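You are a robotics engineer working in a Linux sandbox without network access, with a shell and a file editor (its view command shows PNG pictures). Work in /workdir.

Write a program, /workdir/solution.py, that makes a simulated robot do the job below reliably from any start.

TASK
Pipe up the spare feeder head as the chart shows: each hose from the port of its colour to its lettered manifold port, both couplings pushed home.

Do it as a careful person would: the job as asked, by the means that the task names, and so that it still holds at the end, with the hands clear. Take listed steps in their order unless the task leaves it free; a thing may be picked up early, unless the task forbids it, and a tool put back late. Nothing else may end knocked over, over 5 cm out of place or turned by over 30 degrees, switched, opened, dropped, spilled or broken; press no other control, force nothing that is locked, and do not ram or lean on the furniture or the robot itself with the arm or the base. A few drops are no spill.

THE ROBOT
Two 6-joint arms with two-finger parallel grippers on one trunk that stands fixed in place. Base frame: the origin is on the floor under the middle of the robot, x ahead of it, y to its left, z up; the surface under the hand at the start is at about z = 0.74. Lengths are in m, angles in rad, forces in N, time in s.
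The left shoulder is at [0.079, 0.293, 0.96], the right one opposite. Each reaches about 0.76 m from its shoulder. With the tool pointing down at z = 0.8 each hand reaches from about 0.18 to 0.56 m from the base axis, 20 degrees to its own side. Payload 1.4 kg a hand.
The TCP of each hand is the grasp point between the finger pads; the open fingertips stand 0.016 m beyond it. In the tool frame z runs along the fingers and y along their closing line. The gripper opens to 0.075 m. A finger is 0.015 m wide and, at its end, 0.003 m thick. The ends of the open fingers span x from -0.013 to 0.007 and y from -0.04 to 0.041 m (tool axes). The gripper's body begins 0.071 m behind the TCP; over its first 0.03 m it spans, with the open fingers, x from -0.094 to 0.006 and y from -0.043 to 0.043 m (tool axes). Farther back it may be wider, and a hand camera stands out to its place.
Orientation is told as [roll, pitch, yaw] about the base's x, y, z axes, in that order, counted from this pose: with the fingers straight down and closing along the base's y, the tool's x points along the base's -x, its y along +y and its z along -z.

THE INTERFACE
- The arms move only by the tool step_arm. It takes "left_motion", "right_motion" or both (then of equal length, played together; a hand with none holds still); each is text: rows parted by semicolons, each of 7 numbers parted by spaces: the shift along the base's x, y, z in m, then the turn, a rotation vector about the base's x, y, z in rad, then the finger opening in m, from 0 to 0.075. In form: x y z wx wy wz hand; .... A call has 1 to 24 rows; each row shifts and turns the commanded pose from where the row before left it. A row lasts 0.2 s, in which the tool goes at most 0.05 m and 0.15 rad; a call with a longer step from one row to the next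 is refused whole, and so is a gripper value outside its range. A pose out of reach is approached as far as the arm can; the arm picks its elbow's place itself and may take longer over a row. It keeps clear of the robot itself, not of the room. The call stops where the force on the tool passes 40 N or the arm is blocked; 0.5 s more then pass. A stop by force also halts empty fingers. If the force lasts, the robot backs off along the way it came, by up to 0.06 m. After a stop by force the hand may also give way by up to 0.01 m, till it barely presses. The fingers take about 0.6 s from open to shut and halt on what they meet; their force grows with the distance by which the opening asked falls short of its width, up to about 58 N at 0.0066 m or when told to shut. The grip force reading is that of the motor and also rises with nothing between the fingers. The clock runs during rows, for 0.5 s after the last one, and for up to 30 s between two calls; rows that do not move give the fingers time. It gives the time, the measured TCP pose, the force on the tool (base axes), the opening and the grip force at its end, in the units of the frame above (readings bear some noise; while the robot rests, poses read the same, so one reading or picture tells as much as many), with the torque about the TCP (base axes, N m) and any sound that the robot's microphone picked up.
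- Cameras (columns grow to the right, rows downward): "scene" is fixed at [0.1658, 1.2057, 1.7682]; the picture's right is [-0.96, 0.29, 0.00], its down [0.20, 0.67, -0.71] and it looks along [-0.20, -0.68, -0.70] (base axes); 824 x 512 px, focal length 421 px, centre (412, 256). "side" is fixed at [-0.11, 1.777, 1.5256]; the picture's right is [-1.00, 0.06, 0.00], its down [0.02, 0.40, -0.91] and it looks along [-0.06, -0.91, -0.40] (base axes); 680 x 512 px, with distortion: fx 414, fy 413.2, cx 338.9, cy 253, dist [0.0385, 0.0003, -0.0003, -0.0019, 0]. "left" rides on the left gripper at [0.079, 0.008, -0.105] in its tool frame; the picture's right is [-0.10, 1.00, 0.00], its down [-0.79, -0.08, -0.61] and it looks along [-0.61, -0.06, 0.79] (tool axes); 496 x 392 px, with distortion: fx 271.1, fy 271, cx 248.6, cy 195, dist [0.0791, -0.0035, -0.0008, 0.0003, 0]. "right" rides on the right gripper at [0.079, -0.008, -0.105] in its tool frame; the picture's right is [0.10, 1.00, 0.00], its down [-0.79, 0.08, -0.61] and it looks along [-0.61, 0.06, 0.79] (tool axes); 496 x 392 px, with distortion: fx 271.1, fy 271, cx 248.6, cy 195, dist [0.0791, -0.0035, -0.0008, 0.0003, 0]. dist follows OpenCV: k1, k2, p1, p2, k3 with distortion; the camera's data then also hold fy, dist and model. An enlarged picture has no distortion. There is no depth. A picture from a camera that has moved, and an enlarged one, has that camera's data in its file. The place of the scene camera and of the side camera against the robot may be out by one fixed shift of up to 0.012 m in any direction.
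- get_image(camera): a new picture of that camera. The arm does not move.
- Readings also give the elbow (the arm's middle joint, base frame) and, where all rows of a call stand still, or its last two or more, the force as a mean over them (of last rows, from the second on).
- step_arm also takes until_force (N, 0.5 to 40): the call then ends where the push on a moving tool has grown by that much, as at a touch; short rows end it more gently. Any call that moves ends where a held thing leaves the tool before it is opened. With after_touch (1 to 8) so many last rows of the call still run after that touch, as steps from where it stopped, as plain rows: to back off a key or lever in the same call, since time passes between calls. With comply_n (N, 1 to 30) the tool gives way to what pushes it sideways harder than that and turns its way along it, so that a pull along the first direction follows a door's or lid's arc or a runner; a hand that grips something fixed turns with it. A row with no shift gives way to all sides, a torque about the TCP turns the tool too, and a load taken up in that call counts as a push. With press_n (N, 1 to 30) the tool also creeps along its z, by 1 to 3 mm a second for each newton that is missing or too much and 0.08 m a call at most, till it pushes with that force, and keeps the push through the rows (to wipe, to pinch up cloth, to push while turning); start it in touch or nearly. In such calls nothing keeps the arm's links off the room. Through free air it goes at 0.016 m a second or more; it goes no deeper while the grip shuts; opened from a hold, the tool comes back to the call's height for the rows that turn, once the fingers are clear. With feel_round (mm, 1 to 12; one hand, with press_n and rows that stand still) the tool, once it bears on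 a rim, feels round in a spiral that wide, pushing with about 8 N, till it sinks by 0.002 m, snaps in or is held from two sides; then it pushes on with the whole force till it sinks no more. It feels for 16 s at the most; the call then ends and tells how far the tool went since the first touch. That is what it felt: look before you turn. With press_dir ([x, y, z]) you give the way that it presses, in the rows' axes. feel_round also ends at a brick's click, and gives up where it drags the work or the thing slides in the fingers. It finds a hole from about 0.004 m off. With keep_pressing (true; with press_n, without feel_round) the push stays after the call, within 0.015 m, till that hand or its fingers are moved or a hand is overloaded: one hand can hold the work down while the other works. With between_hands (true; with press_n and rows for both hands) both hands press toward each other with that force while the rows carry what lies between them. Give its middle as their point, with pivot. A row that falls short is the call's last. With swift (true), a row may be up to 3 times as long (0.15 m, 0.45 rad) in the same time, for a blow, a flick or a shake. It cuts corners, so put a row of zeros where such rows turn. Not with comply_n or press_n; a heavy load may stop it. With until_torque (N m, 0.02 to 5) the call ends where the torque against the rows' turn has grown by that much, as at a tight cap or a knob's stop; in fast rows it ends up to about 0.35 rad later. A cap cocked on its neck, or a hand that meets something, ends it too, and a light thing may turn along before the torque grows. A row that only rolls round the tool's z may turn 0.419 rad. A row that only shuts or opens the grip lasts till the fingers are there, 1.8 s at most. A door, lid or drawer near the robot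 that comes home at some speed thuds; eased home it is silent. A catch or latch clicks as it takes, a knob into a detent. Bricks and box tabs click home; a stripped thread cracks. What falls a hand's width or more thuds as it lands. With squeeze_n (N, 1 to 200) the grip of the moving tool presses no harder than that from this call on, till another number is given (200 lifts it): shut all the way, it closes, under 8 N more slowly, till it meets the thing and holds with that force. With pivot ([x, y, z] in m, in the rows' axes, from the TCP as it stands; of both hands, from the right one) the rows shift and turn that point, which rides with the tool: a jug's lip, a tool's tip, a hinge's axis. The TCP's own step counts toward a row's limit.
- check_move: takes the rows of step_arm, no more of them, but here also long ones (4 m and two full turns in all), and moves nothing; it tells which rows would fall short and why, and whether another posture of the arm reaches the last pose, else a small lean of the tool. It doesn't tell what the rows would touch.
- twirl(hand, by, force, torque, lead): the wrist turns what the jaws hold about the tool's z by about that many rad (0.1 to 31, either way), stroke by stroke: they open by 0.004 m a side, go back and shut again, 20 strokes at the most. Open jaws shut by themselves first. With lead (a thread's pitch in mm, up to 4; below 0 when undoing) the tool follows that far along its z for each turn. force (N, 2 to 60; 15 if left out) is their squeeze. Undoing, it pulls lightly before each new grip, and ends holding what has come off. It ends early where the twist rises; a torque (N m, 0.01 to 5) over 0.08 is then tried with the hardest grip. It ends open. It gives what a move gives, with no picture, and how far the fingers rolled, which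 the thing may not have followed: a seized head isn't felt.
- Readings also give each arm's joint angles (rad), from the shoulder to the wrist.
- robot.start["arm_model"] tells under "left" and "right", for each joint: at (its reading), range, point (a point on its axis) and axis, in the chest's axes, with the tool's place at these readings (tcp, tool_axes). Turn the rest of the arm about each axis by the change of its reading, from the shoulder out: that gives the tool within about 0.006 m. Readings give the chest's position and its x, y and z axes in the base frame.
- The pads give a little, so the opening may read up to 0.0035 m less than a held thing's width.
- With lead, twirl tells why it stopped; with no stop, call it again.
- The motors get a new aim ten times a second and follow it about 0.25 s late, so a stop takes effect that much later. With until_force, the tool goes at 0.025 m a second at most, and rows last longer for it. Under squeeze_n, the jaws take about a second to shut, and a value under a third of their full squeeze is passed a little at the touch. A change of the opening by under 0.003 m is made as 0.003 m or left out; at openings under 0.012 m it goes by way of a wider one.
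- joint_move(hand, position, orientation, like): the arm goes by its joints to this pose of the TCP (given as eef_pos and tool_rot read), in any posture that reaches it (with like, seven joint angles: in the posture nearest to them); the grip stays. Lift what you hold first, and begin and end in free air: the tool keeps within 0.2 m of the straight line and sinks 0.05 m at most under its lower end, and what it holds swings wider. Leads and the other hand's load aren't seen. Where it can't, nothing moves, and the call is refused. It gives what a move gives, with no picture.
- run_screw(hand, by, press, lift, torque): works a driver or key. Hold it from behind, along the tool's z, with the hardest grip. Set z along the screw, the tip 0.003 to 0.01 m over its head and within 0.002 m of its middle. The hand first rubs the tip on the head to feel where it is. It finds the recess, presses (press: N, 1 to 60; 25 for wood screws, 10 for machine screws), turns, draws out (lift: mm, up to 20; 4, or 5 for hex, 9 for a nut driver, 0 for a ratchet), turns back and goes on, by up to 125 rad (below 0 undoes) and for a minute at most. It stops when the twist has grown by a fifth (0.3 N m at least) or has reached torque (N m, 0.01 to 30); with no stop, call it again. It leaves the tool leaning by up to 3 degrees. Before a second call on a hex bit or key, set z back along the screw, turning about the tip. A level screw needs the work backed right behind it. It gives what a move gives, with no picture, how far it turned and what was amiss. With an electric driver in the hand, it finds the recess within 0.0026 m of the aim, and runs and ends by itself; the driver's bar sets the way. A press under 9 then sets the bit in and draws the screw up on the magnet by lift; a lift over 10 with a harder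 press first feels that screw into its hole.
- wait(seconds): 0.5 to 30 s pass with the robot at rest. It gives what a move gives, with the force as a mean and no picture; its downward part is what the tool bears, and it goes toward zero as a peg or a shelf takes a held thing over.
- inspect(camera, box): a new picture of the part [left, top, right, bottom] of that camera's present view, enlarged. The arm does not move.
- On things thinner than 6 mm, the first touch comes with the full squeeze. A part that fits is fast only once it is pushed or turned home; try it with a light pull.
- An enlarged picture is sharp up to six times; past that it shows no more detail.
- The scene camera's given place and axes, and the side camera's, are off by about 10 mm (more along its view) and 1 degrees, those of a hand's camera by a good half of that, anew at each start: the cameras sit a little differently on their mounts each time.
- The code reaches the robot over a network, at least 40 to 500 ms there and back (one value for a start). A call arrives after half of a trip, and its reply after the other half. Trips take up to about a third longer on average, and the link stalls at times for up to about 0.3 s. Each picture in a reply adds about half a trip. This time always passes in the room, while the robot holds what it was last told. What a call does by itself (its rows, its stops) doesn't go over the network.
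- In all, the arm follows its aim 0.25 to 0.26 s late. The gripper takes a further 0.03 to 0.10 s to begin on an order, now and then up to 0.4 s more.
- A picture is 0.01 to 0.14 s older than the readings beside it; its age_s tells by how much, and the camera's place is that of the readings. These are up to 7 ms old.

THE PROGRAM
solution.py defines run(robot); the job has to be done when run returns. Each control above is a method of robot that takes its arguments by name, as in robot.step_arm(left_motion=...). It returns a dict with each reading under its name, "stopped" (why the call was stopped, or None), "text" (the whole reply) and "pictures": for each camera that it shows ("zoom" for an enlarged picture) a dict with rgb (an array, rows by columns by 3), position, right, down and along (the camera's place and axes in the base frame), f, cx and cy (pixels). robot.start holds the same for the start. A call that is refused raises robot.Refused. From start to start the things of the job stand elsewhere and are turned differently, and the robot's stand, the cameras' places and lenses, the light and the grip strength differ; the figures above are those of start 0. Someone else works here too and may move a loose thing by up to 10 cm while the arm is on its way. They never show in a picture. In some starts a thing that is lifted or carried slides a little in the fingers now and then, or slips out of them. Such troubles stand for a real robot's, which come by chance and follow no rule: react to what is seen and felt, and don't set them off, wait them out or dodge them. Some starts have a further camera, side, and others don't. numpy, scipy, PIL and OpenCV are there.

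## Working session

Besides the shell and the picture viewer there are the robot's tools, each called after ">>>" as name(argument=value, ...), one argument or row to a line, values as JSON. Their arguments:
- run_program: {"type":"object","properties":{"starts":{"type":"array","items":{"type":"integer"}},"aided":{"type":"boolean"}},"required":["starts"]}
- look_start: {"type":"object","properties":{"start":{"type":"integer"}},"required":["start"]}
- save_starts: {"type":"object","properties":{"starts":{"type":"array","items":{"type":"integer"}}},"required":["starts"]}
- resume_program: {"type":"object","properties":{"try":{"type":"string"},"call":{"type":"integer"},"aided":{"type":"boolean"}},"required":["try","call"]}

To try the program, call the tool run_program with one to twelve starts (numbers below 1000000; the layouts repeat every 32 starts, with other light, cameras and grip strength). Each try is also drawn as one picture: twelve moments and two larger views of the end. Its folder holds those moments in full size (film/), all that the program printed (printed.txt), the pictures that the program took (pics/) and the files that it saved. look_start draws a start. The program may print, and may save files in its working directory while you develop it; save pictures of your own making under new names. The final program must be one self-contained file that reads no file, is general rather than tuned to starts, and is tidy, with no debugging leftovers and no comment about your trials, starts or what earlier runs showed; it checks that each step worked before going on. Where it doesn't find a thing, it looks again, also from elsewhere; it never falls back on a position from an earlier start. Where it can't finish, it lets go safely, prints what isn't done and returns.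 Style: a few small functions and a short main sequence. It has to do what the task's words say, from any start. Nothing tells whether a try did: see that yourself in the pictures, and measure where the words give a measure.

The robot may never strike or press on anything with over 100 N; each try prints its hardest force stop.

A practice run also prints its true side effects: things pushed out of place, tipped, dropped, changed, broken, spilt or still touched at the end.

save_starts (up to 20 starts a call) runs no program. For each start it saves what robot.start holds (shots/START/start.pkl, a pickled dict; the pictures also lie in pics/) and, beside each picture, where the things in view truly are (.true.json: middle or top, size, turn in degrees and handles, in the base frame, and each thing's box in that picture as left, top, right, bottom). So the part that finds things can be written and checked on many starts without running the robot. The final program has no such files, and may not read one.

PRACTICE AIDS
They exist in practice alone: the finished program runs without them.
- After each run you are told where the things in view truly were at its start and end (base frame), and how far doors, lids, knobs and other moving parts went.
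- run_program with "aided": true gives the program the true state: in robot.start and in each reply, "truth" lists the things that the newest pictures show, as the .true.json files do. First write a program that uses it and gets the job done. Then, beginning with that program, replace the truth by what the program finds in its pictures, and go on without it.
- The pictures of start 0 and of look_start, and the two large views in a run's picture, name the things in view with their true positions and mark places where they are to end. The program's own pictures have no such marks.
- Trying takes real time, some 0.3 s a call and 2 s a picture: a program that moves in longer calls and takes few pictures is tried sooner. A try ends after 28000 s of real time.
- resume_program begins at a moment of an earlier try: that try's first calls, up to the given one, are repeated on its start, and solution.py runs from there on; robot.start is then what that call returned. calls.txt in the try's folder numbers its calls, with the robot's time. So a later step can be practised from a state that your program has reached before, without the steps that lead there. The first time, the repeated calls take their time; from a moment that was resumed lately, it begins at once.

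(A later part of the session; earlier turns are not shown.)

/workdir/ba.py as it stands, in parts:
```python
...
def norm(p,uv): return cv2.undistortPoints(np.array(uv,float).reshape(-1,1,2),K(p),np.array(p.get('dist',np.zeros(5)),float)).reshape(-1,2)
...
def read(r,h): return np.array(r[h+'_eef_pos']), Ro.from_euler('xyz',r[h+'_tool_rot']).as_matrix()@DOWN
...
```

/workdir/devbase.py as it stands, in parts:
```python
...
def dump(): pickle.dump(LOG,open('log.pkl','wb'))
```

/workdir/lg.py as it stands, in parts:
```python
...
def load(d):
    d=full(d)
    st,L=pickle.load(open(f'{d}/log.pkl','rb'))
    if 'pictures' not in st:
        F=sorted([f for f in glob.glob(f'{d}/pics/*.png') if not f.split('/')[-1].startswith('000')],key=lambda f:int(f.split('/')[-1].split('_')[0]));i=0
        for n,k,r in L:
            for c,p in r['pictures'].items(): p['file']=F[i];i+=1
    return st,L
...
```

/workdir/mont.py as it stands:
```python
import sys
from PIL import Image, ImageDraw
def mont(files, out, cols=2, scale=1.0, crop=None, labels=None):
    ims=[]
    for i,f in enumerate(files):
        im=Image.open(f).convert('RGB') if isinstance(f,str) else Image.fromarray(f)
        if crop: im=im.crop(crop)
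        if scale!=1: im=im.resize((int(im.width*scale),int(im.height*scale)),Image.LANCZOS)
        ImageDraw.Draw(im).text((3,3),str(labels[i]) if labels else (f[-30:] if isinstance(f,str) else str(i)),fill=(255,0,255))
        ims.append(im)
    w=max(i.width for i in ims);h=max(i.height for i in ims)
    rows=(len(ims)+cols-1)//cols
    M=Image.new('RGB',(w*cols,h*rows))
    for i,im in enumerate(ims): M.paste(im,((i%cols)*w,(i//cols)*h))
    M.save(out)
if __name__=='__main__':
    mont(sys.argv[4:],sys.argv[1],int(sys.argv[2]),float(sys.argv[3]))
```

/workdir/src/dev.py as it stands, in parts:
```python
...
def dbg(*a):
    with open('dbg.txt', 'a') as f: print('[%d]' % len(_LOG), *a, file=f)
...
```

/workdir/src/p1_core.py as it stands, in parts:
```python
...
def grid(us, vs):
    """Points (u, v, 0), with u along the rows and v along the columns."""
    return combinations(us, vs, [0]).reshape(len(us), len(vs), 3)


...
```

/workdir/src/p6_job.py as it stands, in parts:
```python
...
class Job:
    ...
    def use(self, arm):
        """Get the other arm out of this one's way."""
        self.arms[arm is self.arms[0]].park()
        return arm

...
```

```bash
cd /workdir; cat lg.py; cat > t41.py <<'E'
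import re,sys,glob,numpy as np,lg,pickle
out=[]
for run in sorted(glob.glob('runs/%s_start*'%sys.argv[1])):
    name=run[5:]
    st,L=lg.load(name)
    D=open(run+'/dbg.txt').read().splitlines()
    colour=None
    for l in D:
        n=int(l.split(']')[0][1:]) if l.startswith('[') else 0
        if '] find' in l: colour=l.split()[2]
        if '] close' in l: close=l.split('close ')[1]
        if '] picked' in l:
            side='left' if close[0]=='L' else 'right'
            m=re.search(r's([\d.]+) \[(.*?)\] h(-?\d+) z\[(.*?)\] side(\S+)',close)
            seq=[]
            for i in range(n-1,min(n+9,len(L))):
                nm,k,r=L[i]
                if nm!='step_arm' or side+'_motion' not in k: break
                T=[t for t in r.get('truth') or [] if 'coupling' in t['name'] and colour in t['name']]
                seq.append((i+1,np.array(r[side+'_eef_pos']),np.array(r[side+'_tool_rot']),r[side+'_width'],len(k[side+'_motion'].split(';')),[(np.array(t['centre']),t['yaw'],t['tilt']) for t in T],r['time']))
                if float(k[side+'_motion'].split()[-1])>0: break
            out.append((name,n,colour,side,float(m[1]),int(m[3]),int(m[5]),'PLUG' in close,seq))
pickle.dump(out,open('carries.pkl','wb'))
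print(len(out))
E
python t41.py 031; python - <<'E'
import pickle,numpy as np
np.set_printoptions(precision=3,suppress=True,linewidth=200)
C=pickle.load(open('/workdir/carries.pkl','rb'))
for c in C:
    if (c[0][-2:],c[1]) in [('20',319),('20',366),('47',150),('20',302),('23',58),('31',589)]:
        print(c[:8])
        for n,p,r,w,rows,T,t in c[8]:
            print('  ',n,rows,p,np.degrees(r).round(),*['%s y%.0f t%.0f'%(a-p,b,d) for a,b,d in T])
E
```

```text
import pickle,glob,json,types,numpy as np,cv2
from mont import mont
np.set_printoptions(precision=4,suppress=True,linewidth=200)
def full(d):
    d=str(d)
    g=glob.glob(f'runs/{d}')or glob.glob(f'runs/{d}_*'); return g[0]
def load(d):
    d=full(d)
    st,L=pickle.load(open(f'{d}/log.pkl','rb'))
    if 'pictures' not in st:
        F=sorted([f for f in glob.glob(f'{d}/pics/*.png') if not f.split('/')[-1].startswith('000')],key=lambda f:int(f.split('/')[-1].split('_')[0]));i=0
        for n,k,r in L:
            for c,p in r['pictures'].items(): p['file']=F[i];i+=1
    return st,L
def img(p): return cv2.imread(p['file'])[...,::-1].copy() if 'file' in p else cv2.imdecode(np.frombuffer(p['png'],np.uint8),1)
def pics(d,lo=0,hi=10**6):
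    return [(i+1,p) for i,(n,k,r) in enumerate(load(d)[1]) for p in r['pictures'].values() if lo<=i+1<=hi]
def show(d,lo=0,hi=10**6,cols=4,scale=1,only=None,out='v/a.png'):
    P=[p for p in pics(d,lo,hi) if only is None or p[0] in only];mont([img(f) for i,f in P],out,cols,scale,labels=[i for i,f in P])
def shots(d,G,cal=None):
    "yield (call number, Shot, reply) ; G = namespace with Arm, Shot"
    st,L=load(d);rb=types.SimpleNamespace(start=st);A={h:G['Arm'](rb,h) for h in ('left','right')}
    if cal:
        for a,(o,m) in zip(A.values(),cal): a.offsets,a.mount=o,m
    for i,(n,k,r) in enumerate(L):
        if 'left_eef_pos' in r:
            for a in A.values(): a.take(r)
        for p in r['pictures'].values():
            if k.get('camera') in A:
                s=G['Shot'](A[k['camera']],{**p,'rgb':img(p)});s.width=A[k['camera']].width
                yield i+1,s,r
if __name__=='__main__':
    import sys
    a=sys.argv
    show(a[1],int(a[2]),int(a[3]),int(a[4]) if len(a)>4 else 4,float(a[5]) if len(a)>5 else 0.8)
232
('031_start20', 302, 'yellow', 'right', 0.09, -26, 1, False)
   302 2 [ 0.575 -0.123  0.757] [ -0. -14.  -6.] [ 0.077  0.024 -0.006] y-111 t100 [ 0.069 -0.017 -0.006] y-107 t95
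   303 24 [ 0.578 -0.139  1.218] [-12. -75.  15.] [ 0.031  0.017 -0.357] y24 t28 [0.038 0.019 0.06 ] y143 t150
   304 13 [ 0.503 -0.183  1.225] [-34. -87. -10.] [ 0.039 -0.037 -0.356] y-26 t27 [ 0.024 -0.01   0.07 ] y96 t162
   305 24 [ 0.332 -0.105  0.82 ] [ -2. -17. -54.] [ 0.114 -0.066 -0.07 ] y-144 t93 [ 0.048 -0.054 -0.004] y174 t98
   306 7 [ 0.314 -0.128  0.761] [ -2. -15. -55.] [ 0.13  -0.045 -0.01 ] y-138 t95 [ 0.042 -0.057 -0.003] y-156 t99
   307 2 [ 0.314 -0.128  0.761] [ -2. -15. -55.] [ 0.13  -0.045 -0.011] y-137 t94 [ 0.035 -0.065 -0.01 ] y-163 t98
('031_start20', 319, 'yellow', 'left', 0.025, -30, 1, True)
   319 2 [ 0.434 -0.159  0.754] [  1. -27. -30.] [ 0.008 -0.015 -0.003] y-145 t95 [-0.087 -0.035 -0.003] y-165 t98
   320 24 [ 0.471 -0.12   1.263] [  1. -84. -46.] [-0.003 -0.014  0.022] y147 t152 [-0.008  0.033 -0.407] y17 t14
   321 24 [0.482 0.43  1.264] [  1. -62.  18.] [0.008 0.008 0.016] y-146 t130 [-0.11  -0.025 -0.394] y71 t22
   322 2 [0.481 0.431 1.264] [  1. -62.  18.] [0.007 0.009 0.017] y-146 t130 [-0.118 -0.004 -0.395] y66 t23
   323 24 [0.421 0.272 0.859] [ -0. -31.   4.] [0.014 0.001 0.002] y-131 t99 [-0.171  0.015 -0.297] y173 t28
   324 9 [0.39  0.22  0.782] [  0. -26.  -1.] [ 0.015 -0.002  0.   ] y-116 t95 [-0.159  0.035 -0.257] y-178 t27
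   325 6 [0.403 0.22  0.779] [  1. -26.  -1.] [ 0.013 -0.004  0.   ] y-112 t94 [-0.164  0.026 -0.255] y-174 t25
('031_start20', 366, 'yellow', 'left', 0.025, -108, -1, False)
   366 2 [0.298 0.347 0.752] [  -4.   -2. -107.] [-0.001 -0.007 -0.001] y144 t95 [-0.059  0.149 -0.002] y98 t95
   367 24 [0.309 0.345 1.025] [ -0. -41.  11.] [0.005 0.004 0.011] y-151 t140 [-0.113  0.007 -0.398] y70 t24
   368 24 [0.529 0.144 1.288] [ -0. -80. -18.] [-0.006 -0.003  0.023] y176 t178 [-0.034  0.005 -0.402] y46 t19
   369 15 [ 0.531 -0.133  1.264] [-179.  -79.  137.] [-0.013 -0.002  0.021] y153 t161 [ 0.014  0.01  -0.399] y27 t18
   370 24 [ 0.368 -0.064  0.87 ] [-10.  -9.   4.] [ 0.004 -0.01  -0.001] y-167 t108 [-0.174  0.047 -0.177] y-37 t39
   371 12 [ 0.349 -0.002  0.763] [ 3.  0. 30.] [ 0.005 -0.003 -0.005] y-88 t98 [-0.197 -0.011 -0.326] y124 t24
   372 2 [ 0.35  -0.002  0.763] [ 3.  0. 30.] [-0.225  0.135 -0.608] y17 t105 [-0.127  0.137 -0.736] y-141 t40
('031_start23', 58, 'red', 'left', 0.025, 15, -1, True)
   58 2 [0.44  0.429 0.759] [  1. -31.  17.] [ 0.018  0.004 -0.01 ] y-74 t87 [ 0.032 -0.075 -0.011] y-81 t90
   59 24 [0.451 0.405 1.283] [ -4. -76.  19.] [0.016 0.004 0.003] y-76 t131 [-0.073 -0.037 -0.411] y114 t8
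   60 21 [ 0.466 -0.002  1.284] [-12. -82.  -6.] [ 0.017 -0.006  0.004] y-109 t138 [-0.039 -0.022 -0.412] y89 t12
   61 24 [0.413 0.182 0.831] [  0. -34.   1.] [ 0.018  0.001 -0.009] y-91 t89 [-0.024 -0.173 -0.082] y-132 t90
   62 7 [0.391 0.211 0.791] [  0. -32.   2.] [ 0.018  0.001 -0.01 ] y-89 t88 [ 0.001 -0.168 -0.043] y-122 t90
   63 6 [0.405 0.21  0.79 ] [ -0. -31.   2.] [ 0.018  0.001 -0.009] y-90 t87 [-0.013 -0.167 -0.042] y-122 t90
('031_start31', 589, 'red', 'right', 0.025, -64, 1, False)
   589 2 [ 0.276 -0.328  0.752] [ -3. -27. -62.] [ 0.008 -0.013 -0.003] y163 t93 [ 0.023  0.039 -0.003] y-123 t89
   590 24 [ 0.294 -0.326  1.204] [  0. -49.  -6.] [ 0.009 -0.007  0.01 ] y171 t117 [-0.068  0.072 -0.369] y-48 t46
   591 16 [ 0.535 -0.245  1.264] [ -2. -71.  10.] [0.005 0.001 0.02 ] y-175 t139 [-0.05   0.084 -0.367] y-21 t54
   592 24 [ 0.367 -0.161  0.855] [ -1. -19. -49.] [ 0.01  -0.004 -0.005] y-87 t87 [ 0.025  0.15  -0.106] y-99 t90
   593 12 [ 0.32  -0.21   0.759] [ -5. -30. -74.] [ 0.006 -0.007 -0.004] y107 t95 [ 0.007  0.256 -0.01 ] y-33 t90
   594 2 [ 0.32  -0.211  0.759] [ -5. -30. -74.] [-0.001 -0.014 -0.006] y152 t105 [ 0.006  0.257 -0.008] y-22 t97
('031_start47', 150, 'white', 'right', 0.054, 13, 1, False)
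   150 2 [ 0.515 -0.215  0.763] [ -2. -33.  17.] [ 0.029  0.065 -0.015] y-78 t90 [ 0.042  0.007 -0.014] y-78 t90
   151 24 [ 0.519 -0.212  1.267] [-10. -77.  22.] [ 0.009  0.025 -0.388] y27 t16 [0.041 0.003 0.012] y-136 t135
   152 3 [ 0.522 -0.212  1.265] [-11. -77.  22.] [ 0.015  0.031 -0.387] y25 t17 [0.04  0.002 0.012] y-137 t135
   153 24 [ 0.351 -0.126  0.85 ] [  3. -22. -52.] [-0.135  0.013 -0.244] y-57 t35 [ 0.027 -0.043 -0.016] y-81 t84
   154 11 [ 0.317 -0.176  0.762] [  1. -30. -73.] [-0.085  0.083 -0.266] y-56 t14 [ 0.014 -0.049 -0.008] y-177 t92
   155 2 [ 0.317 -0.176  0.762] [  1. -30. -73.] [-0.105  0.064 -0.26 ] y-64 t19 [ 0.016 -0.05  -0.013] y33 t91
```

```bash
cd /workdir; which gcc cc g++ clang; python -c "import numba" ; python -c "import mujoco"; cat fake.py | head -60; python - <<'E'
import pickle,numpy as np
np.set_printoptions(precision=3,suppress=True,linewidth=200)
C=pickle.load(open('/workdir/carries.pkl','rb'))
# hanging length and offset at the top against where the hose is held
import collections
R=collections.defaultdict(list)
for c in C:
    top=[s for s in c[8] if s[1][2]>1.15 and len(s[5])==2]
    if not top: continue
    n,p,r,w,rows,T,t=top[-1]
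    f=min(T,key=lambda a:a[0][2])
    R[round(c[4],3)].append([*(f[0]-p),f[2],np.hypot(*(f[0]-p)[:2])])
for k in sorted(R):
    a=np.array(R[k]);print(k,len(a),a.mean(0),a.std(0),a[:,0].min().round(3),a[:,2].min().round(3),a[:,2].max().round(3))
E
```

```text
"""runs the handling code on an ideal arm with logged pictures, to catch slips in rarely used paths"""
import sys,types,numpy as np,lg,lite,dsl
G=dsl.code();globals().update({k:v for k,v in G.items() if not k.startswith('__')})
G.update(desc=lambda *a:'',tru=lambda *a:'',tip_truth=lambda *a:'',_LAST={})
if len(sys.argv)>1: G['dbg']=lambda *a:print(*a)
R=lite.Run('028_start7',G);rng=np.random.default_rng(0)
pics=[(i+1,e) for i,e in enumerate(R.L) if e[2].get('pictures') and i>50]
class Fake:
    Refused=KeyError;start=R.st;n=0;rows=0
    def __init__(s): s.state=dict(R.st);s.heard=None
    def step_arm(s,**k):
        s.n+=1;side='left' if 'left_motion' in k else 'right';a=R.arms[side=='right']
        rows=np.array([r.split() for r in k[side+'_motion'].split(';')],float);s.rows+=len(rows)
        assert len(rows)<=24 and np.linalg.norm(rows[:,:3],axis=1).max()<=0.05 and np.linalg.norm(rows[:,3:6],axis=1).max()<=0.15 and 0<=rows[:,6].min() and rows[:,6].max()<=0.075,rows
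        p=a.read.copy()
        for r in rows[:5] if 'until_force' in k else rows: p=frame(p[:3,3]+r[:3],turn(r[3:6])@p[:3,:3])
        j=a.solve(a.correction(a.joints)@p)[0];J=np.zeros(7);J[a.JOINTS]=j
        s.state={**s.state,side+'_eef_pos':p[:3,3],side+'_tool_rot':Rotation.from_matrix(p[:3,:3]@FINGERS_DOWN).as_euler('xyz'),side+'_joint angles':J,side+'_width':rows[-1,6] or (0.016 if k.get('squeeze_n',200)==200 else 0.005),'stopped':None,'heard':'snap' if rng.random()<0.06 else 'pop' if rng.random()<0.002 else None}
        return s.state
    def pic(s,kind,camera):
        a=R.arms[camera=='right'];best=None
        for n,e in pics:
            if e[0]==kind and e[1]['camera']==camera:
                r=next(x[2] for x in R.L[n-1::-1] if 'left_eef_pos' in x[2]);d=np.linalg.norm(np.array(r[camera+'_eef_pos'])-a.read[:3,3])+rng.random()*0.03
                if best is None or d<best[0]: best=(d,e)
        s.n+=1;return {'pictures':{c:{**p,'rgb':lg.img(p)} for c,p in best[1][2]['pictures'].items()}}
    def get_image(s,camera): return s.pic('get_image',camera)
    def inspect(s,camera,box): return s.pic('inspect',camera)
F=Fake()
for a in R.arms: a.robot=F;a.take(R.st)
job=Job(R.arms);job.head=R.head;job.bench=Bench(R.head);job.ports=R.ports;job.pairs=R.pairs;job.places=place(R.head,[(x,y,-PORT_HEIGHT) for x,y in Job.SURVEY])
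for p in job.places: job.overlook(p)
arm=R.arms[0]
job.first_end('red');print('first',F.n,F.rows)
job.bench.plugged={2};job.second_end('red',2,7);print('second',F.n,F.rows)
job.bench.plugged={2};job.start_over('red',2,7);print('over',F.n,F.rows)
G['hold_in_picture']=lambda s:frame(AHEAD*0.008)@HOLD
arm.travel(before(job.ports[3],0.06));grip(arm,200);print(insert(arm,job.ports[3]),F.n,F.rows)
job.bench.plugged={2,7};job.secure();print('secure',F.n,F.rows)
job.connect=lambda c:job.bench.plugged.update(job.pairs[c]) if rng.random()<0.7 else print('fail',c)
job.pipe_up();print(job.undone(),F.n)
for a in R.arms: withdraw(a)
0.025 87 [-0.041  0.001 -0.403 16.092  0.06 ] [ 0.037  0.034  0.018 10.267  0.025] -0.126 -0.431 -0.341
0.054 20 [ 0.    -0.002 -0.387 15.45   0.03 ] [0.025 0.02  0.012 7.103 0.013] -0.063 -0.411 -0.368
0.072 15 [ 0.004 -0.022 -0.346 22.267  0.038] [ 0.029  0.018  0.103 27.509  0.015] -0.052 -0.395 0.037
0.09 11 [ 0.022 -0.013 -0.303 21.364  0.046] [ 0.042  0.023  0.085 14.785  0.029] -0.044 -0.361 -0.047
0.108 12 [ 0.018 -0.003 -0.3   24.     0.04 ] [ 0.032  0.029  0.097 24.307  0.024] -0.021 -0.359 0.017
0.126 3 [ 0.02  -0.008 -0.341 19.667  0.032] [ 0.016  0.019  0.04  11.116  0.006] -0.002 -0.398 -0.309
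0.144 1 [ 0.047 -0.027 -0.286 54.     0.054] [0. 0. 0. 0. 0.] 0.047 -0.286 -0.286
0.162 1 [ 0.038 -0.016 -0.277 37.     0.041] [0. 0. 0. 0. 0.] 0.038 -0.277 -0.277which: no gcc in (/usr/local/sbin:/usr/local/bin:/usr/sbin:/usr/bin:/sbin:/bin)
which: no cc in (/usr/local/sbin:/usr/local/bin:/usr/sbin:/usr/bin:/sbin:/bin)
which: no g++ in (/usr/local/sbin:/usr/local/bin:/usr/sbin:/usr/bin:/sbin:/bin)
which: no clang in (/usr/local/sbin:/usr/local/bin:/usr/sbin:/usr/bin:/sbin:/bin)
Traceback (most recent call last):
  File "<string>", line 1, in <module>
    import numba
ModuleNotFoundError: No module named 'numba'
```

```bash
cd /workdir; python -c "import mujoco; print(mujoco.__version__)"; nproc; python - <<'E'
import json
t=json.load(open('/workdir/shots/0/pics/000_scene.true.json'))
t=t if isinstance(t,list) else t.get('things',t)
for x in t:
    if 'red' in x['name'] and ('hose' in x['name'] or 'coupling' in x['name']): print(x)
E
```

```text
3.10.0
2
{'name': 'red hose', 'centre': [0.51, 0.415, 0.744], 'corners': [[0.426, 0.418, 0.743], [0.605, 0.358, 0.748], [0.606, 0.418, 0.748], [0.444, 0.458, 0.743]], 'top_z': 0.749, 'box': [176, 343, 247, 366]}
{'name': 'red coupling', 'centre': [0.629, 0.417, 0.748], 'size': [0.017, 0.017, 0.05], 'yaw': -92.0, 'tilt': 90, 'foot_top_z': [0.74, 0.757], 'box': [156, 360, 177, 369]}
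{'name': 'red coupling', 'centre': [0.628, 0.357, 0.748], 'size': [0.017, 0.017, 0.05], 'yaw': -92.0, 'tilt': 90, 'foot_top_z': [0.74, 0.757], 'box': [160, 342, 179, 351]}
```

```bash
cd /workdir; cat > rod.py <<'E'
"my own rough hose model, to compare ways of laying a hose down"
import numpy as np,mujoco
from scipy.spatial.transform import Rotation as Ro, Slerp
N=24;LEN=0.43;l=LEN/N
def model(EI=2e-4,mc=0.015,mu=0.6,rho=0.04,damp=0.02,side=1,held=0):
    # held end frame: origin at the body's middle, x along the stem; the hose leaves along -x and curls to +y*side
    nb=int(round(np.pi*0.03/l));first=(N-nb)//2
    cp=f'<geom type="box" size=".014 .008 .0033" mass="{mc*.4}"/><geom type="box" size=".014 .0033 .008" mass="{mc*.4}"/><geom type="box" size=".014 .008 .0033" euler="45 0 0" mass="0"/><geom type="box" size=".014 .008 .0033" euler="-45 0 0" mass="0"/>'
    s='';k=EI/l
    for i in range(N):
        ang=-side*180/nb if first<=i<first+nb else 0
        j='' if i<held else f'<joint type="ball" stiffness="{k}" damping="{k*damp}" armature="2e-7"/>'
        s+=f'<body pos="{-(l if i else 0.022)} 0 0" euler="0 0 {ang}">{j}<geom type="capsule" fromto="0 0 0 {-l} 0 0" size=".0033" mass="{rho*l}"/>'
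    s+=f'<body name="free" pos="{-l-0.022} 0 0" euler="0 0 180">{cp}<geom type="capsule" fromto=".014 0 0 .025 0 0" size=".0036" mass="{mc*.2}"/></body>'+'</body>'*N
    x=f'''<mujoco><option timestep="0.002" integrator="implicitfast" cone="elliptic"/><default><geom friction="{mu}" contype="1" conaffinity="0" solref="0.006 1"/></default><worldbody>
    <geom name="bench" type="box" size=".4 1 .02" pos=".15 0 -.02" conaffinity="1"/><geom name="head" type="box" size=".03 .23 .033" pos=".03 -.02 .033" conaffinity="1"/>
    <body name="hand" mocap="true"><body name="held">{s}</body></body></worldbody></mujoco>'''
    return mujoco.MjModel.from_xml_string(x)
def R(yaw=0,rise=0,roll=0): return Ro.from_euler('xyz',[roll,-rise,yaw],degrees=True)
class Sim:
    "head frame, z=0 on the bench, front edge at x=-0.25"
    def __init__(s,p,r,**k):
        s.m=model(**k);s.d=mujoco.MjData(s.m);s.p=np.array(p,float);s.r=r;s.f=s.m.body('free').id;s.trace=[];s.put(s.p,r)
    def put(s,p,r): s.d.mocap_pos[0]=p;s.d.mocap_quat[0]=np.roll(r.as_quat(),1)
    def wait(s,t): mujoco.mj_step(s.m,s.d,int(t/0.002))
    def settle(s):
        d=s.m.dof_damping.copy();s.m.opt.viscosity=0.3;s.wait(3);s.m.opt.viscosity=0;s.d.qvel[:]=0;s.wait(.3)
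    def go(s,p,r,pace=0.025):
        p=np.array(p,float);T=0.2*(int(max(np.linalg.norm(p-s.p)/pace,(r*s.r.inv()).magnitude()/0.14))+1);n=int(T/0.002)
        ts=np.arange(1,n+1)/n;Q=np.roll(Slerp([0,1],Ro.concatenate([s.r,r]))(ts).as_quat(),1,axis=1)
        for t,q in zip(ts,Q):
            s.d.mocap_pos[0]=s.p+(p-s.p)*t;s.d.mocap_quat[0]=q;mujoco.mj_step(s.m,s.d)
        s.p,s.r=p,r;s.trace.append(s.free())
    def free(s):
        x=s.d.xmat[s.f].reshape(3,3)[:,0]
        return np.r_[s.d.xpos[s.f],np.degrees(np.arctan2(x[1],x[0])),np.degrees(np.arccos(-x[2]))]
    def pts(s): return s.d.xpos[2:].copy()
if __name__=='__main__':
    import time
    np.set_printoptions(precision=3,suppress=True,linewidth=200)
    for EI in (1e-4,2e-4,4e-4,8e-4):
      for mc in (0.008,0.02):
        t=time.time();S=Sim([-0.1,0,0.52],R(0,45),EI=EI,mc=mc);S.settle();o=S.free()-[-0.1,0,0.52,0,0]
        S.go([-0.075+.025,0.215,0.44],R(19,36),.01);S.settle();S.go([-0.075-.07,.17,.28],R(19,20));S.go([-.109,.015,.07],R());S.go([-.075,0,.04],R());S.go([-.014,0,.04],R(),.01);S.wait(2)
        print(EI,mc,o,S.free(),S.pts()[:,0].min().round(3),round(time.time()-t,1))
E
python rod.py; python - <<'E'
import pickle,numpy as np
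np.set_printoptions(precision=3,suppress=True,linewidth=200)
C=pickle.load(open('/workdir/carries.pkl','rb'))
for c in C:
    if c[1]<62 and c[4]<0.03:
        print(c[0][-2:],c[6],end=' ')
        for n,p,r,w,rows,T,t in c[8][1:]:
            f=min(T,key=lambda a:a[0][2]);print(np.degrees(r[1:]).round(),f[0]-p,round(f[1]),round(f[2]),end=' | ') if p[2]>1.1 or n==c[8][-1][0] else 0
        print()
E
```

```text
0.0001 0.008 [-0.026  0.005 -0.462 95.472  0.127] [ -0.272   0.033  -0.22  119.521   8.509] -0.272 2.8
0.0001 0.02 [ -0.023   0.002  -0.465 -40.29    0.007] [ -0.172  -0.02   -0.203 -19.51   31.073] -0.258 2.2
0.0002 0.008 [-0.032  0.009 -0.455 89.665  0.644] [  -0.315    0.01    -0.212 -179.833   19.538] -0.315 2.4
0.0002 0.02 [-0.028  0.003 -0.461 87.675  0.058] [ -0.249   0.001  -0.223 -33.342   1.394] -0.257 2.8
0.0004 0.008 [-0.04   0.02  -0.442 84.859  3.257] [  -0.269    0.005   -0.217 -169.397    6.243] -0.269 2.2
0.0004 0.02 [-0.036  0.006 -0.453 88.006  0.578] [ -0.285   0.028  -0.217 160.635  10.485] -0.285 2.1
0.0008 0.008 [-0.045  0.041 -0.417 72.856 10.848] [-0.254  0.013 -0.215 88.203  2.657] -0.254 1.8
0.0008 0.02 [-0.045  0.015 -0.438 81.652  2.989] [-0.247  0.011 -0.217  6.358  2.431] -0.253 2.0
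17 -1 [-85.  80.] [-0.062 -0.028 -0.4  ] 101 23 | [-79.  10.] [-0.047  0.017 -0.406] 81 17 | [-30.   6.] [-0.044 -0.16  -0.038] -125 91 | 
23 -1 [-76.  19.] [-0.073 -0.037 -0.411] 114 8 | [-82.  -6.] [-0.039 -0.022 -0.412] 89 12 | [-31.   2.] [-0.013 -0.167 -0.042] -122 90 | 
25 1 [-72. -26.] [-0.031  0.063 -0.406] 59 15 | [-81.   6.] [-0.016 -0.016 -0.414] 93 8 | [-31.  -1.] [-0.001  0.149 -0.041] -65 90 | 
29 -1 [ -88. -174.] [-0.024 -0.021 -0.42 ] 117 8 | [-83.  -9.] [-0.012  0.006 -0.421] 87 9 | [-33.   1.] [-0.006 -0.169 -0.044] -123 90 | 
36 1 [-76.   6.] [-0.055  0.019 -0.42 ] 78 9 | [-68.  25.] [-0.05  -0.022 -0.415] 92 6 | [-31.   3.] [ 0.032  0.065 -0.043] -97 90 | 
```

```bash
cd /workdir; python - <<'E'
s=open('rod.py').read()
s=s.replace('LEN=0.43','LEN=0.39')
s=s.replace('''<body name="hand" mocap="true"><body name="held">{s}</body></body></worldbody></mujoco>''','''<body name="hand" mocap="true"/><body name="held"><freejoint/><inertial pos="0 0 0" mass="1" diaginertia=".01 .01 .01"/>{s}</body></worldbody><equality><weld body1="hand" body2="held" solref="0.05 1" solimp="0.99 0.999 0.001"/></equality></mujoco>''')
s=s.replace("s.trace=[];s.put(s.p,r)","s.trace=[];s.put(s.p,r);s.d.qpos[:3]=s.p;s.d.qpos[3:7]=s.d.mocap_quat[0]")
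s=s.replace("for EI in (1e-4,2e-4,4e-4,8e-4):","for EI in (2e-4,4e-4,8e-4,16e-4):").replace("for mc in (0.008,0.02):","for mc,mu in ((0.008,.4),(0.008,.8),(0.02,.4),(0.02,.8)):").replace("mc=mc);","mc=mc,mu=mu);").replace("print(EI,mc,","print(EI,mc,mu,").replace("R(0,45)","R(0,50)")
open('rod.py','w').write(s)
E
python rod.py
```

```text
0.0002 0.008 0.4 [-0.03   0.011 -0.417 88.855  1.432] [-0.117  0.183  0.008 58.006 90.032] -0.221 4.3
0.0002 0.008 0.8 [-0.03   0.011 -0.417 88.855  1.432] [-0.114  0.186  0.008 48.956 90.031] -0.225 4.2
0.0002 0.02 0.4 [-0.026  0.003 -0.423 89.247  0.193] [-0.108  0.175  0.008 40.934 90.008] -0.224 3.3
0.0002 0.02 0.8 [-0.026  0.003 -0.423 89.247  0.193] [-0.109  0.168  0.008 27.918 90.006] -0.229 3.2
0.0004 0.008 0.4 [-0.037  0.022 -0.404 83.695  5.872] [-0.126  0.197  0.008 67.07  91.613] -0.219 3.2
0.0004 0.008 0.8 [-0.037  0.022 -0.404 83.695  5.872] [-0.124  0.195  0.008 65.106 91.492] -0.22 3.2
0.0004 0.02 0.4 [-0.033  0.007 -0.415 87.43   1.277] [-0.115  0.183  0.008 58.476 90.014] -0.219 3.4
0.0004 0.02 0.8 [-0.033  0.007 -0.415 87.43   1.277] [-0.113  0.181  0.008 50.341 90.011] -0.222 3.1
0.0008 0.008 0.4 [-0.039  0.046 -0.377 71.415 16.444] [-0.163  0.204  0.008 79.892 91.028] -0.221 3.2
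0.0008 0.008 0.8 [-0.039  0.046 -0.377 71.415 16.444] [-0.161  0.205  0.008 79.176 91.038] -0.221 2.8
0.0008 0.02 0.4 [-0.041  0.016 -0.401 80.626  5.208] [-0.13   0.19   0.008 66.999 90.012] -0.219 3.1
0.0008 0.02 0.8 [-0.041  0.016 -0.401 80.626  5.208] [-0.129  0.19   0.008 64.737 90.012] -0.22 3.2
0.0016 0.008 0.4 [-0.02   0.079 -0.324 50.936 35.102] [-0.144  0.181  0.008 72.139 90.336] -0.219 2.9
0.0016 0.008 0.8 [-0.02   0.079 -0.324 50.936 35.102] [-0.186  0.209  0.008 87.16  90.698] -0.223 2.7
0.0016 0.02 0.4 [-0.045  0.036 -0.373 65.452 14.697] [-0.174  0.186  0.008 82.34  90.018] -0.221 2.8
0.0016 0.02 0.8 [-0.045  0.036 -0.373 65.452 14.697] [-0.179  0.189  0.008 83.755 90.018] -0.222 2.7
```

```bash
cd /workdir; sed -i 's/^N=24/N=18/' rod.py; cat > rod2.py <<'E'
from rod import *
import sys,multiprocessing as mp
np.set_printoptions(precision=3,suppress=True,linewidth=200)
PAR=[dict(EI=3e-4,mc=0.01,mu=0.3),dict(EI=6e-4,mc=0.015,mu=0.5),dict(EI=9e-4,mc=0.02,mu=0.3)]
def plug(a):
    stops,par,roll=a
    g=np.array([-0.075,0,0])
    x,y,h,rise,yaw=stops[0]
    S=Sim(g+[x,y,0.52],R(yaw,50,roll),**par);S.m.opt.viscosity=0.3;S.wait(2);S.m.opt.viscosity=0
    for x,y,h,rise,yaw in stops: S.go(g+[x,y,h],R(yaw,rise,roll))
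    S.go(g+[0,0,.04],R(0,0,roll));S.go([-.014,0,.04],R(0,0,roll),.01);S.wait(1)
    return np.r_[S.free(),S.pts()[:,0].min()]
V={'A':[(0.025,0.215,0.44,36,19),(-0.07,0.17,0.28,20,19),(-0.034,0.015,0.07,0,0)],
'B':[(0.08,0.30,0.43,40,19),(0.02,0.14,0.33,25,19),(-0.03,0.04,0.20,10,10),(-0.03,0,0.07,0,0)],
'C':[(0.08,0.27,0.43,40,19),(0.0,0.17,0.36,25,19),(-0.05,0.11,0.22,15,15),(-0.034,0.015,0.07,0,0)],
'D':[(0.06,0.34,0.43,40,19),(-0.01,0.17,0.27,20,10),(-0.03,0.015,0.07,0,0)]}
ROLLS=[0,45,90,135,180,-135,-90,-45]
def show(name,res):
    print(name)
    for i in range(0,len(res),len(ROLLS)):
        print('  ',' | '.join('OVER        ' if r[2]<-0.01 else '%4.0f %3.0f %3.0f'%(r[0]*1e3,r[1]*1e3,r[3]) for r in res[i:i+len(ROLLS)]))
if __name__=='__main__':
    with mp.Pool(2) as P:
        for k in V: show(k,P.map(plug,[(V[k],p,r) for p in PAR for r in ROLLS]))
E
time python rod2.py
```

```text
A
   -116 192  66 | -127 190  70 | -164 152 104 | -139 166  96 | -135 161  95 | -126 184  91 | -102 183  60 | -109 189  63
   -128 191  69 | -142 183  72 | -155 183  81 | -141 160  96 | -135 165  94 | -116 172  73 | -114 177  65 | -116 187  66
   -135 188  72 | -142 177  74 | -193 181  94 | -134 134  96 | -136 135  97 | -129 153  81 | -122 172  70 | -128 186  71
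B
    -77 214  58 |  -82 218  60 |  -75 214  56 | -113 138  88 | -111 157  86 |  -77 162  51 |  -83 175  53 |  -77 197  55
    -91 219  62 |  -92 222  62 |  -95 220  64 | -111 143  86 |  -99 176  81 |  -72 180  54 |  -77 192  55 |  -81 205  57
   -106 181  62 | -115 190  66 | -112 122  67 |  -94  96  88 | -103 104  90 | -119 126  87 | -104 145  64 | -106 171  63
C
    -63 226  56 |  -81 204  58 |  -94 199  60 | -119 159  89 | -110 172  85 |  -60 196  49 |  -56 208  49 |  -59 219  53
    -71 232  59 |  -85 222  60 |  -94 212  64 | -118 166  87 |  -75 192  63 |  -57 206  52 |  -62 214  54 |  -66 220  55
   -105 203  64 | -109 204  66 | -128 149  73 | -108 118  89 | -114 122  91 | -111 151  75 | -106 169  65 | -101 193  63
D
    -69 264  64 |  -74 268  66 |  -86 262  67 | -118 170  88 | -116 187  88 |  -74 246  61 |  -64 254  59 |  -68 257  62
    -81 279  70 |  -93 279  72 | -111 277  75 | -125 165  90 |  -80 248  64 |  -70 260  64 |  -67 267  64 |  -71 278  67
   -115 218  69 | -127 216  72 | -135 189  76 | -108 119  89 | -119 126  92 | -107 168  72 | -111 199  68 | -111 221  69
real	0m47.043s
user	1m30.517s
sys	0m0.056s
```

```bash
cd /workdir; sed -i 's/side=1,held=0):/side=1,held=0,fl=0):/; s/armature="2e-7"/armature="2e-7" frictionloss="{fl}"/' rod.py; cat > rod3.py <<'E'
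from rod2 import *
def hang(a):
    par,roll=a
    S=Sim([-0.1,0,0.52],R(0,35,roll),**par);S.settle();return (S.free()-[-0.1,0,0.52,0,0])[[0,1,2,4]]
PAR=[dict(EI=7e-4,mc=0.008,mu=0.3),dict(EI=7e-4,mc=0.008,mu=0.8),dict(EI=3e-4,mc=0.004,mu=0.5,rho=0.02),dict(EI=5e-4,mc=0.01,mu=0.5,fl=1e-3),dict(EI=5e-4,mc=0.01,mu=0.5,damp=0.3)]
if __name__=='__main__':
    with mp.Pool(2) as P:
        for p in PAR: print(p,*P.map(hang,[(p,r) for r in (0,90,-90)]))
        for k in V: show(k,P.map(plug,[(V[k],p,r) for p in PAR for r in ROLLS]))
E
time python rod3.py
```

```text
{'EI': 0.0007, 'mc': 0.008, 'mu': 0.3} [-0.05   0.039 -0.371 13.168] [-0.024  0.    -0.27  12.986] [-0.024  0.    -0.367 12.876]
{'EI': 0.0007, 'mc': 0.008, 'mu': 0.8} [-0.05   0.039 -0.371 13.168] [-0.024  0.    -0.27  12.986] [-0.024  0.    -0.367 12.876]
{'EI': 0.0003, 'mc': 0.004, 'mu': 0.5, 'rho': 0.02} [-0.051  0.033 -0.38  10.455] [-0.026 -0.    -0.279 10.535] [-0.026  0.    -0.375 10.351]
{'EI': 0.0005, 'mc': 0.01, 'mu': 0.5, 'fl': 0.001} [-0.049  0.022 -0.391  6.028] [-0.031 -0.    -0.295  5.924] [-0.031  0.    -0.388  5.964]
{'EI': 0.0005, 'mc': 0.01, 'mu': 0.5, 'damp': 0.3} [-0.047  0.022 -0.391  6.033] [-0.031  0.    -0.295  5.927] [-0.031  0.    -0.388  5.966]
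A
   -151 201  79 | -169 211  85 | OVER         |  -63  94  72 | -122 111  96 | -122 135  81 | -122 162  69 | -132 186  72
   -148 202  77 | -175 198  85 | -178 198  89 | -151 119 106 | -140 132 100 | -120 151  71 | -120 167  65 | -131 185  70
   -140 204  75 | -160 215  82 | -180 196  88 | -133 117  99 | -133 139  96 | -119 157  74 | -121 165  67 | -126 187  69
   -130 199  72 | -148 189  77 | -153 170  80 | -144 151  98 | -133 159  94 | -106 169  65 | -106 180  62 | -117 186  66
   -130 198  71 | -148 192  76 | -162 142  95 | -146 152  99 | -134 161  95 | -111 171  69 | -108 177  62 | -117 184  66
B
   -118 168  66 | -144 184  75 | OVER         |  -73  99  77 |  -62  96  71 |  -75 104  71 |  -82 123  55 | -106 144  61
    -97 195  61 | -117 206  68 | -121 193  72 | -107 120  88 | -109 145  87 |  -66 153  50 |  -69 168  49 |  -84 186  55
   -104 182  62 | -124 197  70 | -121 183  71 |  -95  98  88 | -108 116  89 |  -88 130  63 |  -93 149  56 | -101 171  59
    -95 210  63 | -103 220  66 |  -93 164  59 | -112 136  88 | -109 156  86 |  -74 166  53 |  -73 177  51 |  -81 193  55
    -89 213  61 |  -99 221  65 |  -90 116  56 |  -96 175  80 |  -79 178  70 |  -67 183  56 |  -69 192  55 |  -74 199  55
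C
   -130 196  72 | -160 201  81 | OVER         |  -33  74  56 | -109 110  91 | -121 125  88 | -108 147  64 | -113 174  65
   -121 199  69 | -139 213  76 | -158 178  83 | -121 140  91 | -115 136  90 |  -92 151  61 |  -89 169  55 | -100 185  60
   -116 196  67 | -135 209  74 | -150 170  80 | -111 124  89 | -119 148  90 |  -97 158  65 |  -95 170  58 | -104 179  61
    -82 225  61 |  -93 219  63 | -121 174  69 | -117 162  88 |  -84 186  72 |  -53 195  48 |  -62 202  51 |  -69 212  55
    -78 221  59 |  -90 219  62 | -133 114  91 |  -96 185  81 |  -62 203  58 |  -49 201  48 |  -57 199  49 |  -68 213  55
D
   -124 201  70 | -148 210  78 | OVER         |  -76 100  78 |  -92 107  84 | -114 130  84 | -101 161  62 | -108 191  65
    -94 269  71 | -113 275  77 | -123 260  76 | -105 149  84 |  -80 196  62 |  -58 227  53 |  -58 238  56 |  -69 250  61
   -102 245  69 | -124 247  75 | -136 240  77 | -102 121  86 | -114 152  88 |  -84 183  58 |  -83 211  59 |  -88 227  62
    -85 273  70 |  -96 277  73 | -100 240  66 | -124 167  90 |  -89 224  68 |  -65 242  58 |  -66 250  60 |  -75 261  64
    -81 282  70 |  -92 279  72 | -122 185  70 | -109 218  83 |  -65 247  59 |  -55 253  58 |  -59 260  60 |  -70 274  65
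real	1m31.980s
user	2m54.947s
sys	0m0.096s
```

```bash
cd /workdir; python - <<'E'
import pickle,numpy as np
from scipy.spatial.transform import Rotation as Ro
import matplotlib; matplotlib.use('Agg'); import matplotlib.pyplot as plt
C=pickle.load(open('/workdir/carries.pkl','rb'))
A=[]
for c in C:
    for k,(n,p,r,w,rows,T,t) in enumerate(c[8]):
        if len(T)<2 or k==0: continue
        f=min(T,key=lambda a:a[0][2])
        if p[2]>1.17 and f[0][2]>0.78 and f[0][2]<p[2]-0.2:
            R=Ro.from_euler('xyz',r).as_matrix()@np.diag([-1,1,-1])
            left=R[:,1]*[1,1,0];left/=np.linalg.norm(left);fw=np.cross(left,[0,0,1])
            pitch=np.degrees(np.arctan2(R[:,2]@fw,-R[2,2]))
            R0=Ro.from_euler('xyz',c[8][0][2]).as_matrix()@np.diag([-1,1,-1])
            tilt0=np.degrees(np.arccos(-R0[2,2]))
            back=np.cos(np.radians(c[5]))*R0[1,1]-np.sin(np.radians(c[5]))*R0[0,1]<0
            o=f[0]-p
            A.append([c[4],pitch-tilt0,o@fw,o@left*c[6],o[2],f[2],back,k])
A=np.array(A);print(len(A))
fig,ax=plt.subplots(2,3,figsize=(15,8))
for row,m in enumerate([A[:,0]<0.03,A[:,0]>0.03]):
    a=A[m&(A[:,6]==0)]
    ax[row,0].scatter(a[:,1],a[:,2],c=a[:,0] if row else a[:,7]);ax[row,0].set_title('forward offset vs rise');ax[row,0].grid()
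    ax[row,1].scatter(a[:,1],a[:,3],c=a[:,0] if row else a[:,7]);ax[row,1].set_title('side offset');ax[row,1].grid()
    ax[row,2].scatter(a[:,1],a[:,4],c=a[:,0] if row else a[:,7]);ax[row,2].set_title('z');ax[row,2].grid()
plt.tight_layout();plt.savefig('v/a.png',dpi=80)
E
```

```text
Traceback (most recent call last):
  File "<stdin>", line 3, in <module>
ModuleNotFoundError: No module named 'matplotlib'
```

View /workdir/v/a.png

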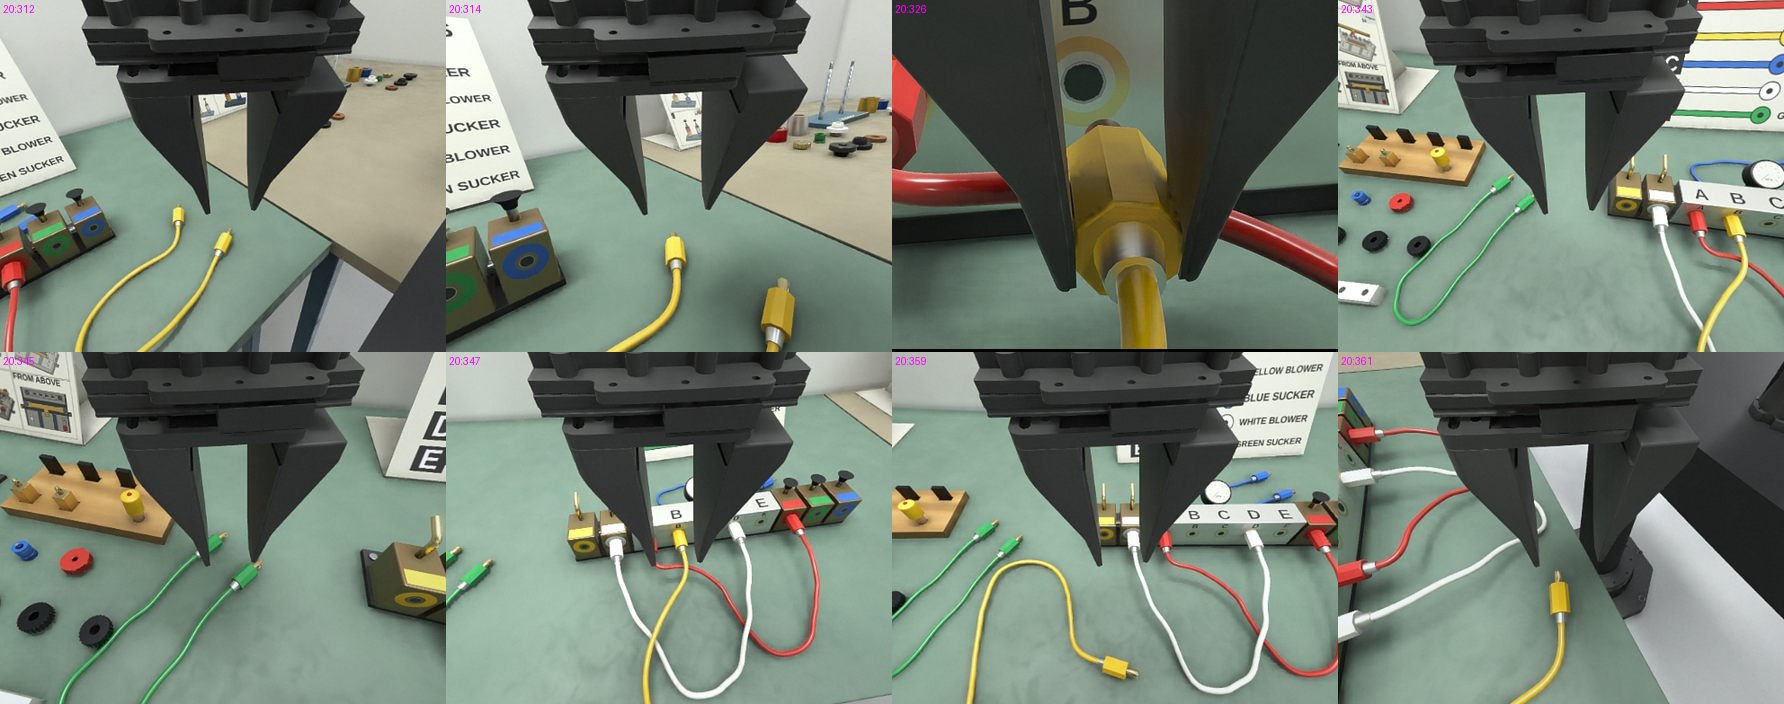

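```bash
cd /workdir; cat > t42.py <<'E'
import pickle,numpy as np
from scipy.spatial.transform import Rotation as Ro
np.set_printoptions(precision=3,suppress=True,linewidth=200)
C=pickle.load(open('/workdir/carries.pkl','rb'))
A=[]
for c in C:
    for k,(n,p,r,w,rows,T,t) in enumerate(c[8]):
        if len(T)<2 or k==0: continue
        f=min(T,key=lambda a:a[0][2])
        if p[2]>1.17 and f[0][2]>0.78 and f[0][2]<p[2]-0.2:
            R=Ro.from_euler('xyz',r).as_matrix()@np.diag([-1,1,-1])
            left=R[:,1]*[1,1,0];left/=np.linalg.norm(left);fw=np.cross(left,[0,0,1])
            pitch=np.degrees(np.arctan2(R[:,2]@fw,-R[2,2]))
            R0=Ro.from_euler('xyz',c[8][0][2]).as_matrix()@np.diag([-1,1,-1])
            tilt0=np.degrees(np.arccos(-R0[2,2]))
            back=np.cos(np.radians(c[5]))*R0[1,1]-np.sin(np.radians(c[5]))*R0[0,1]<0
            o=f[0]-p
            # direction in which the hanging end points: the sign that agrees with the truth's yaw convention is unknown, so give the axis only
            d=np.radians(f[1]+90);ax=np.array([np.cos(d),np.sin(d),0])*np.sin(np.radians(f[2]))
            A.append([c[4],pitch-tilt0,o@fw,o@left*c[6],o[2],f[2],back,k,ax@fw,ax@left*c[6]])
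A=np.array(A);print(len(A))
for nm,m in (('coupling',A[:,0]<0.03),('hose',A[:,0]>0.03)):
    for lo,hi in ((-20,25),(25,35),(35,45),(45,55),(55,65),(65,120)):
        a=A[m&(A[:,6]==0)&(A[:,1]>lo)&(A[:,1]<=hi)]
        if len(a): print(nm,lo,hi,len(a),a[:,[2,3,4,5,8,9]].mean(0),a[:,[2,3,4,5,8,9]].std(0))
    a=A[m&(A[:,6]==0)];print(np.corrcoef(a[:,[2,3,8,9]].T).round(2))
E
python t42.py
```

```text
318
coupling -20 25 3 [-0.062  0.035 -0.371 37.667  0.386  0.223] [ 0.017  0.021  0.017 20.072  0.413  0.219]
coupling 25 35 21 [-0.064  0.03  -0.389 17.81  -0.07   0.082] [ 0.033  0.031  0.019 10.107  0.312  0.09 ]
coupling 35 45 65 [-0.058  0.034 -0.398 16.169 -0.101  0.058] [0.028 0.034 0.017 9.291 0.253 0.135]
coupling 45 55 43 [-0.038  0.03  -0.406 14.791 -0.136  0.032] [ 0.024  0.028  0.016 10.349  0.241  0.1  ]
coupling 55 65 44 [-0.03   0.026 -0.414 13.864 -0.129  0.012] [0.025 0.029 0.014 7.564 0.206 0.106]
coupling 65 120 18 [-0.005  0.027 -0.413 14.278 -0.227  0.007] [0.027 0.039 0.008 4.759 0.111 0.054]
[[ 1.   -0.08 -0.05 -0.04]
 [-0.08  1.   -0.25  0.33]
 [-0.05 -0.25  1.   -0.33]
 [-0.04  0.33 -0.33  1.  ]]
hose -20 25 5 [-0.021 -0.005 -0.317 14.8    0.023  0.186] [0.015 0.02  0.014 2.713 0.01  0.179]
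hose 25 35 17 [-0.006  0.004 -0.341 19.294  0.007  0.195] [ 0.033  0.023  0.037 13.533  0.228  0.221]
hose 35 45 35 [ 0.001  0.002 -0.355 16.857  0.037  0.194] [ 0.025  0.028  0.036 10.472  0.123  0.227]
hose 45 55 26 [ 0.02  -0.001 -0.347 18.231  0.064  0.062] [ 0.022  0.023  0.032 11.587  0.146  0.313]
hose 55 65 18 [ 0.012 -0.003 -0.379 12.111  0.026  0.159] [0.021 0.022 0.02  5.714 0.116 0.115]
hose 65 120 21 [ 0.011  0.004 -0.367 17.857 -0.011  0.015] [0.033 0.036 0.027 8.47  0.22  0.25 ]
[[ 1.   -0.16 -0.19  0.33]
 [-0.16  1.   -0.2  -0.23]
 [-0.19 -0.2   1.   -0.21]
 [ 0.33 -0.23 -0.21  1.  ]]
```

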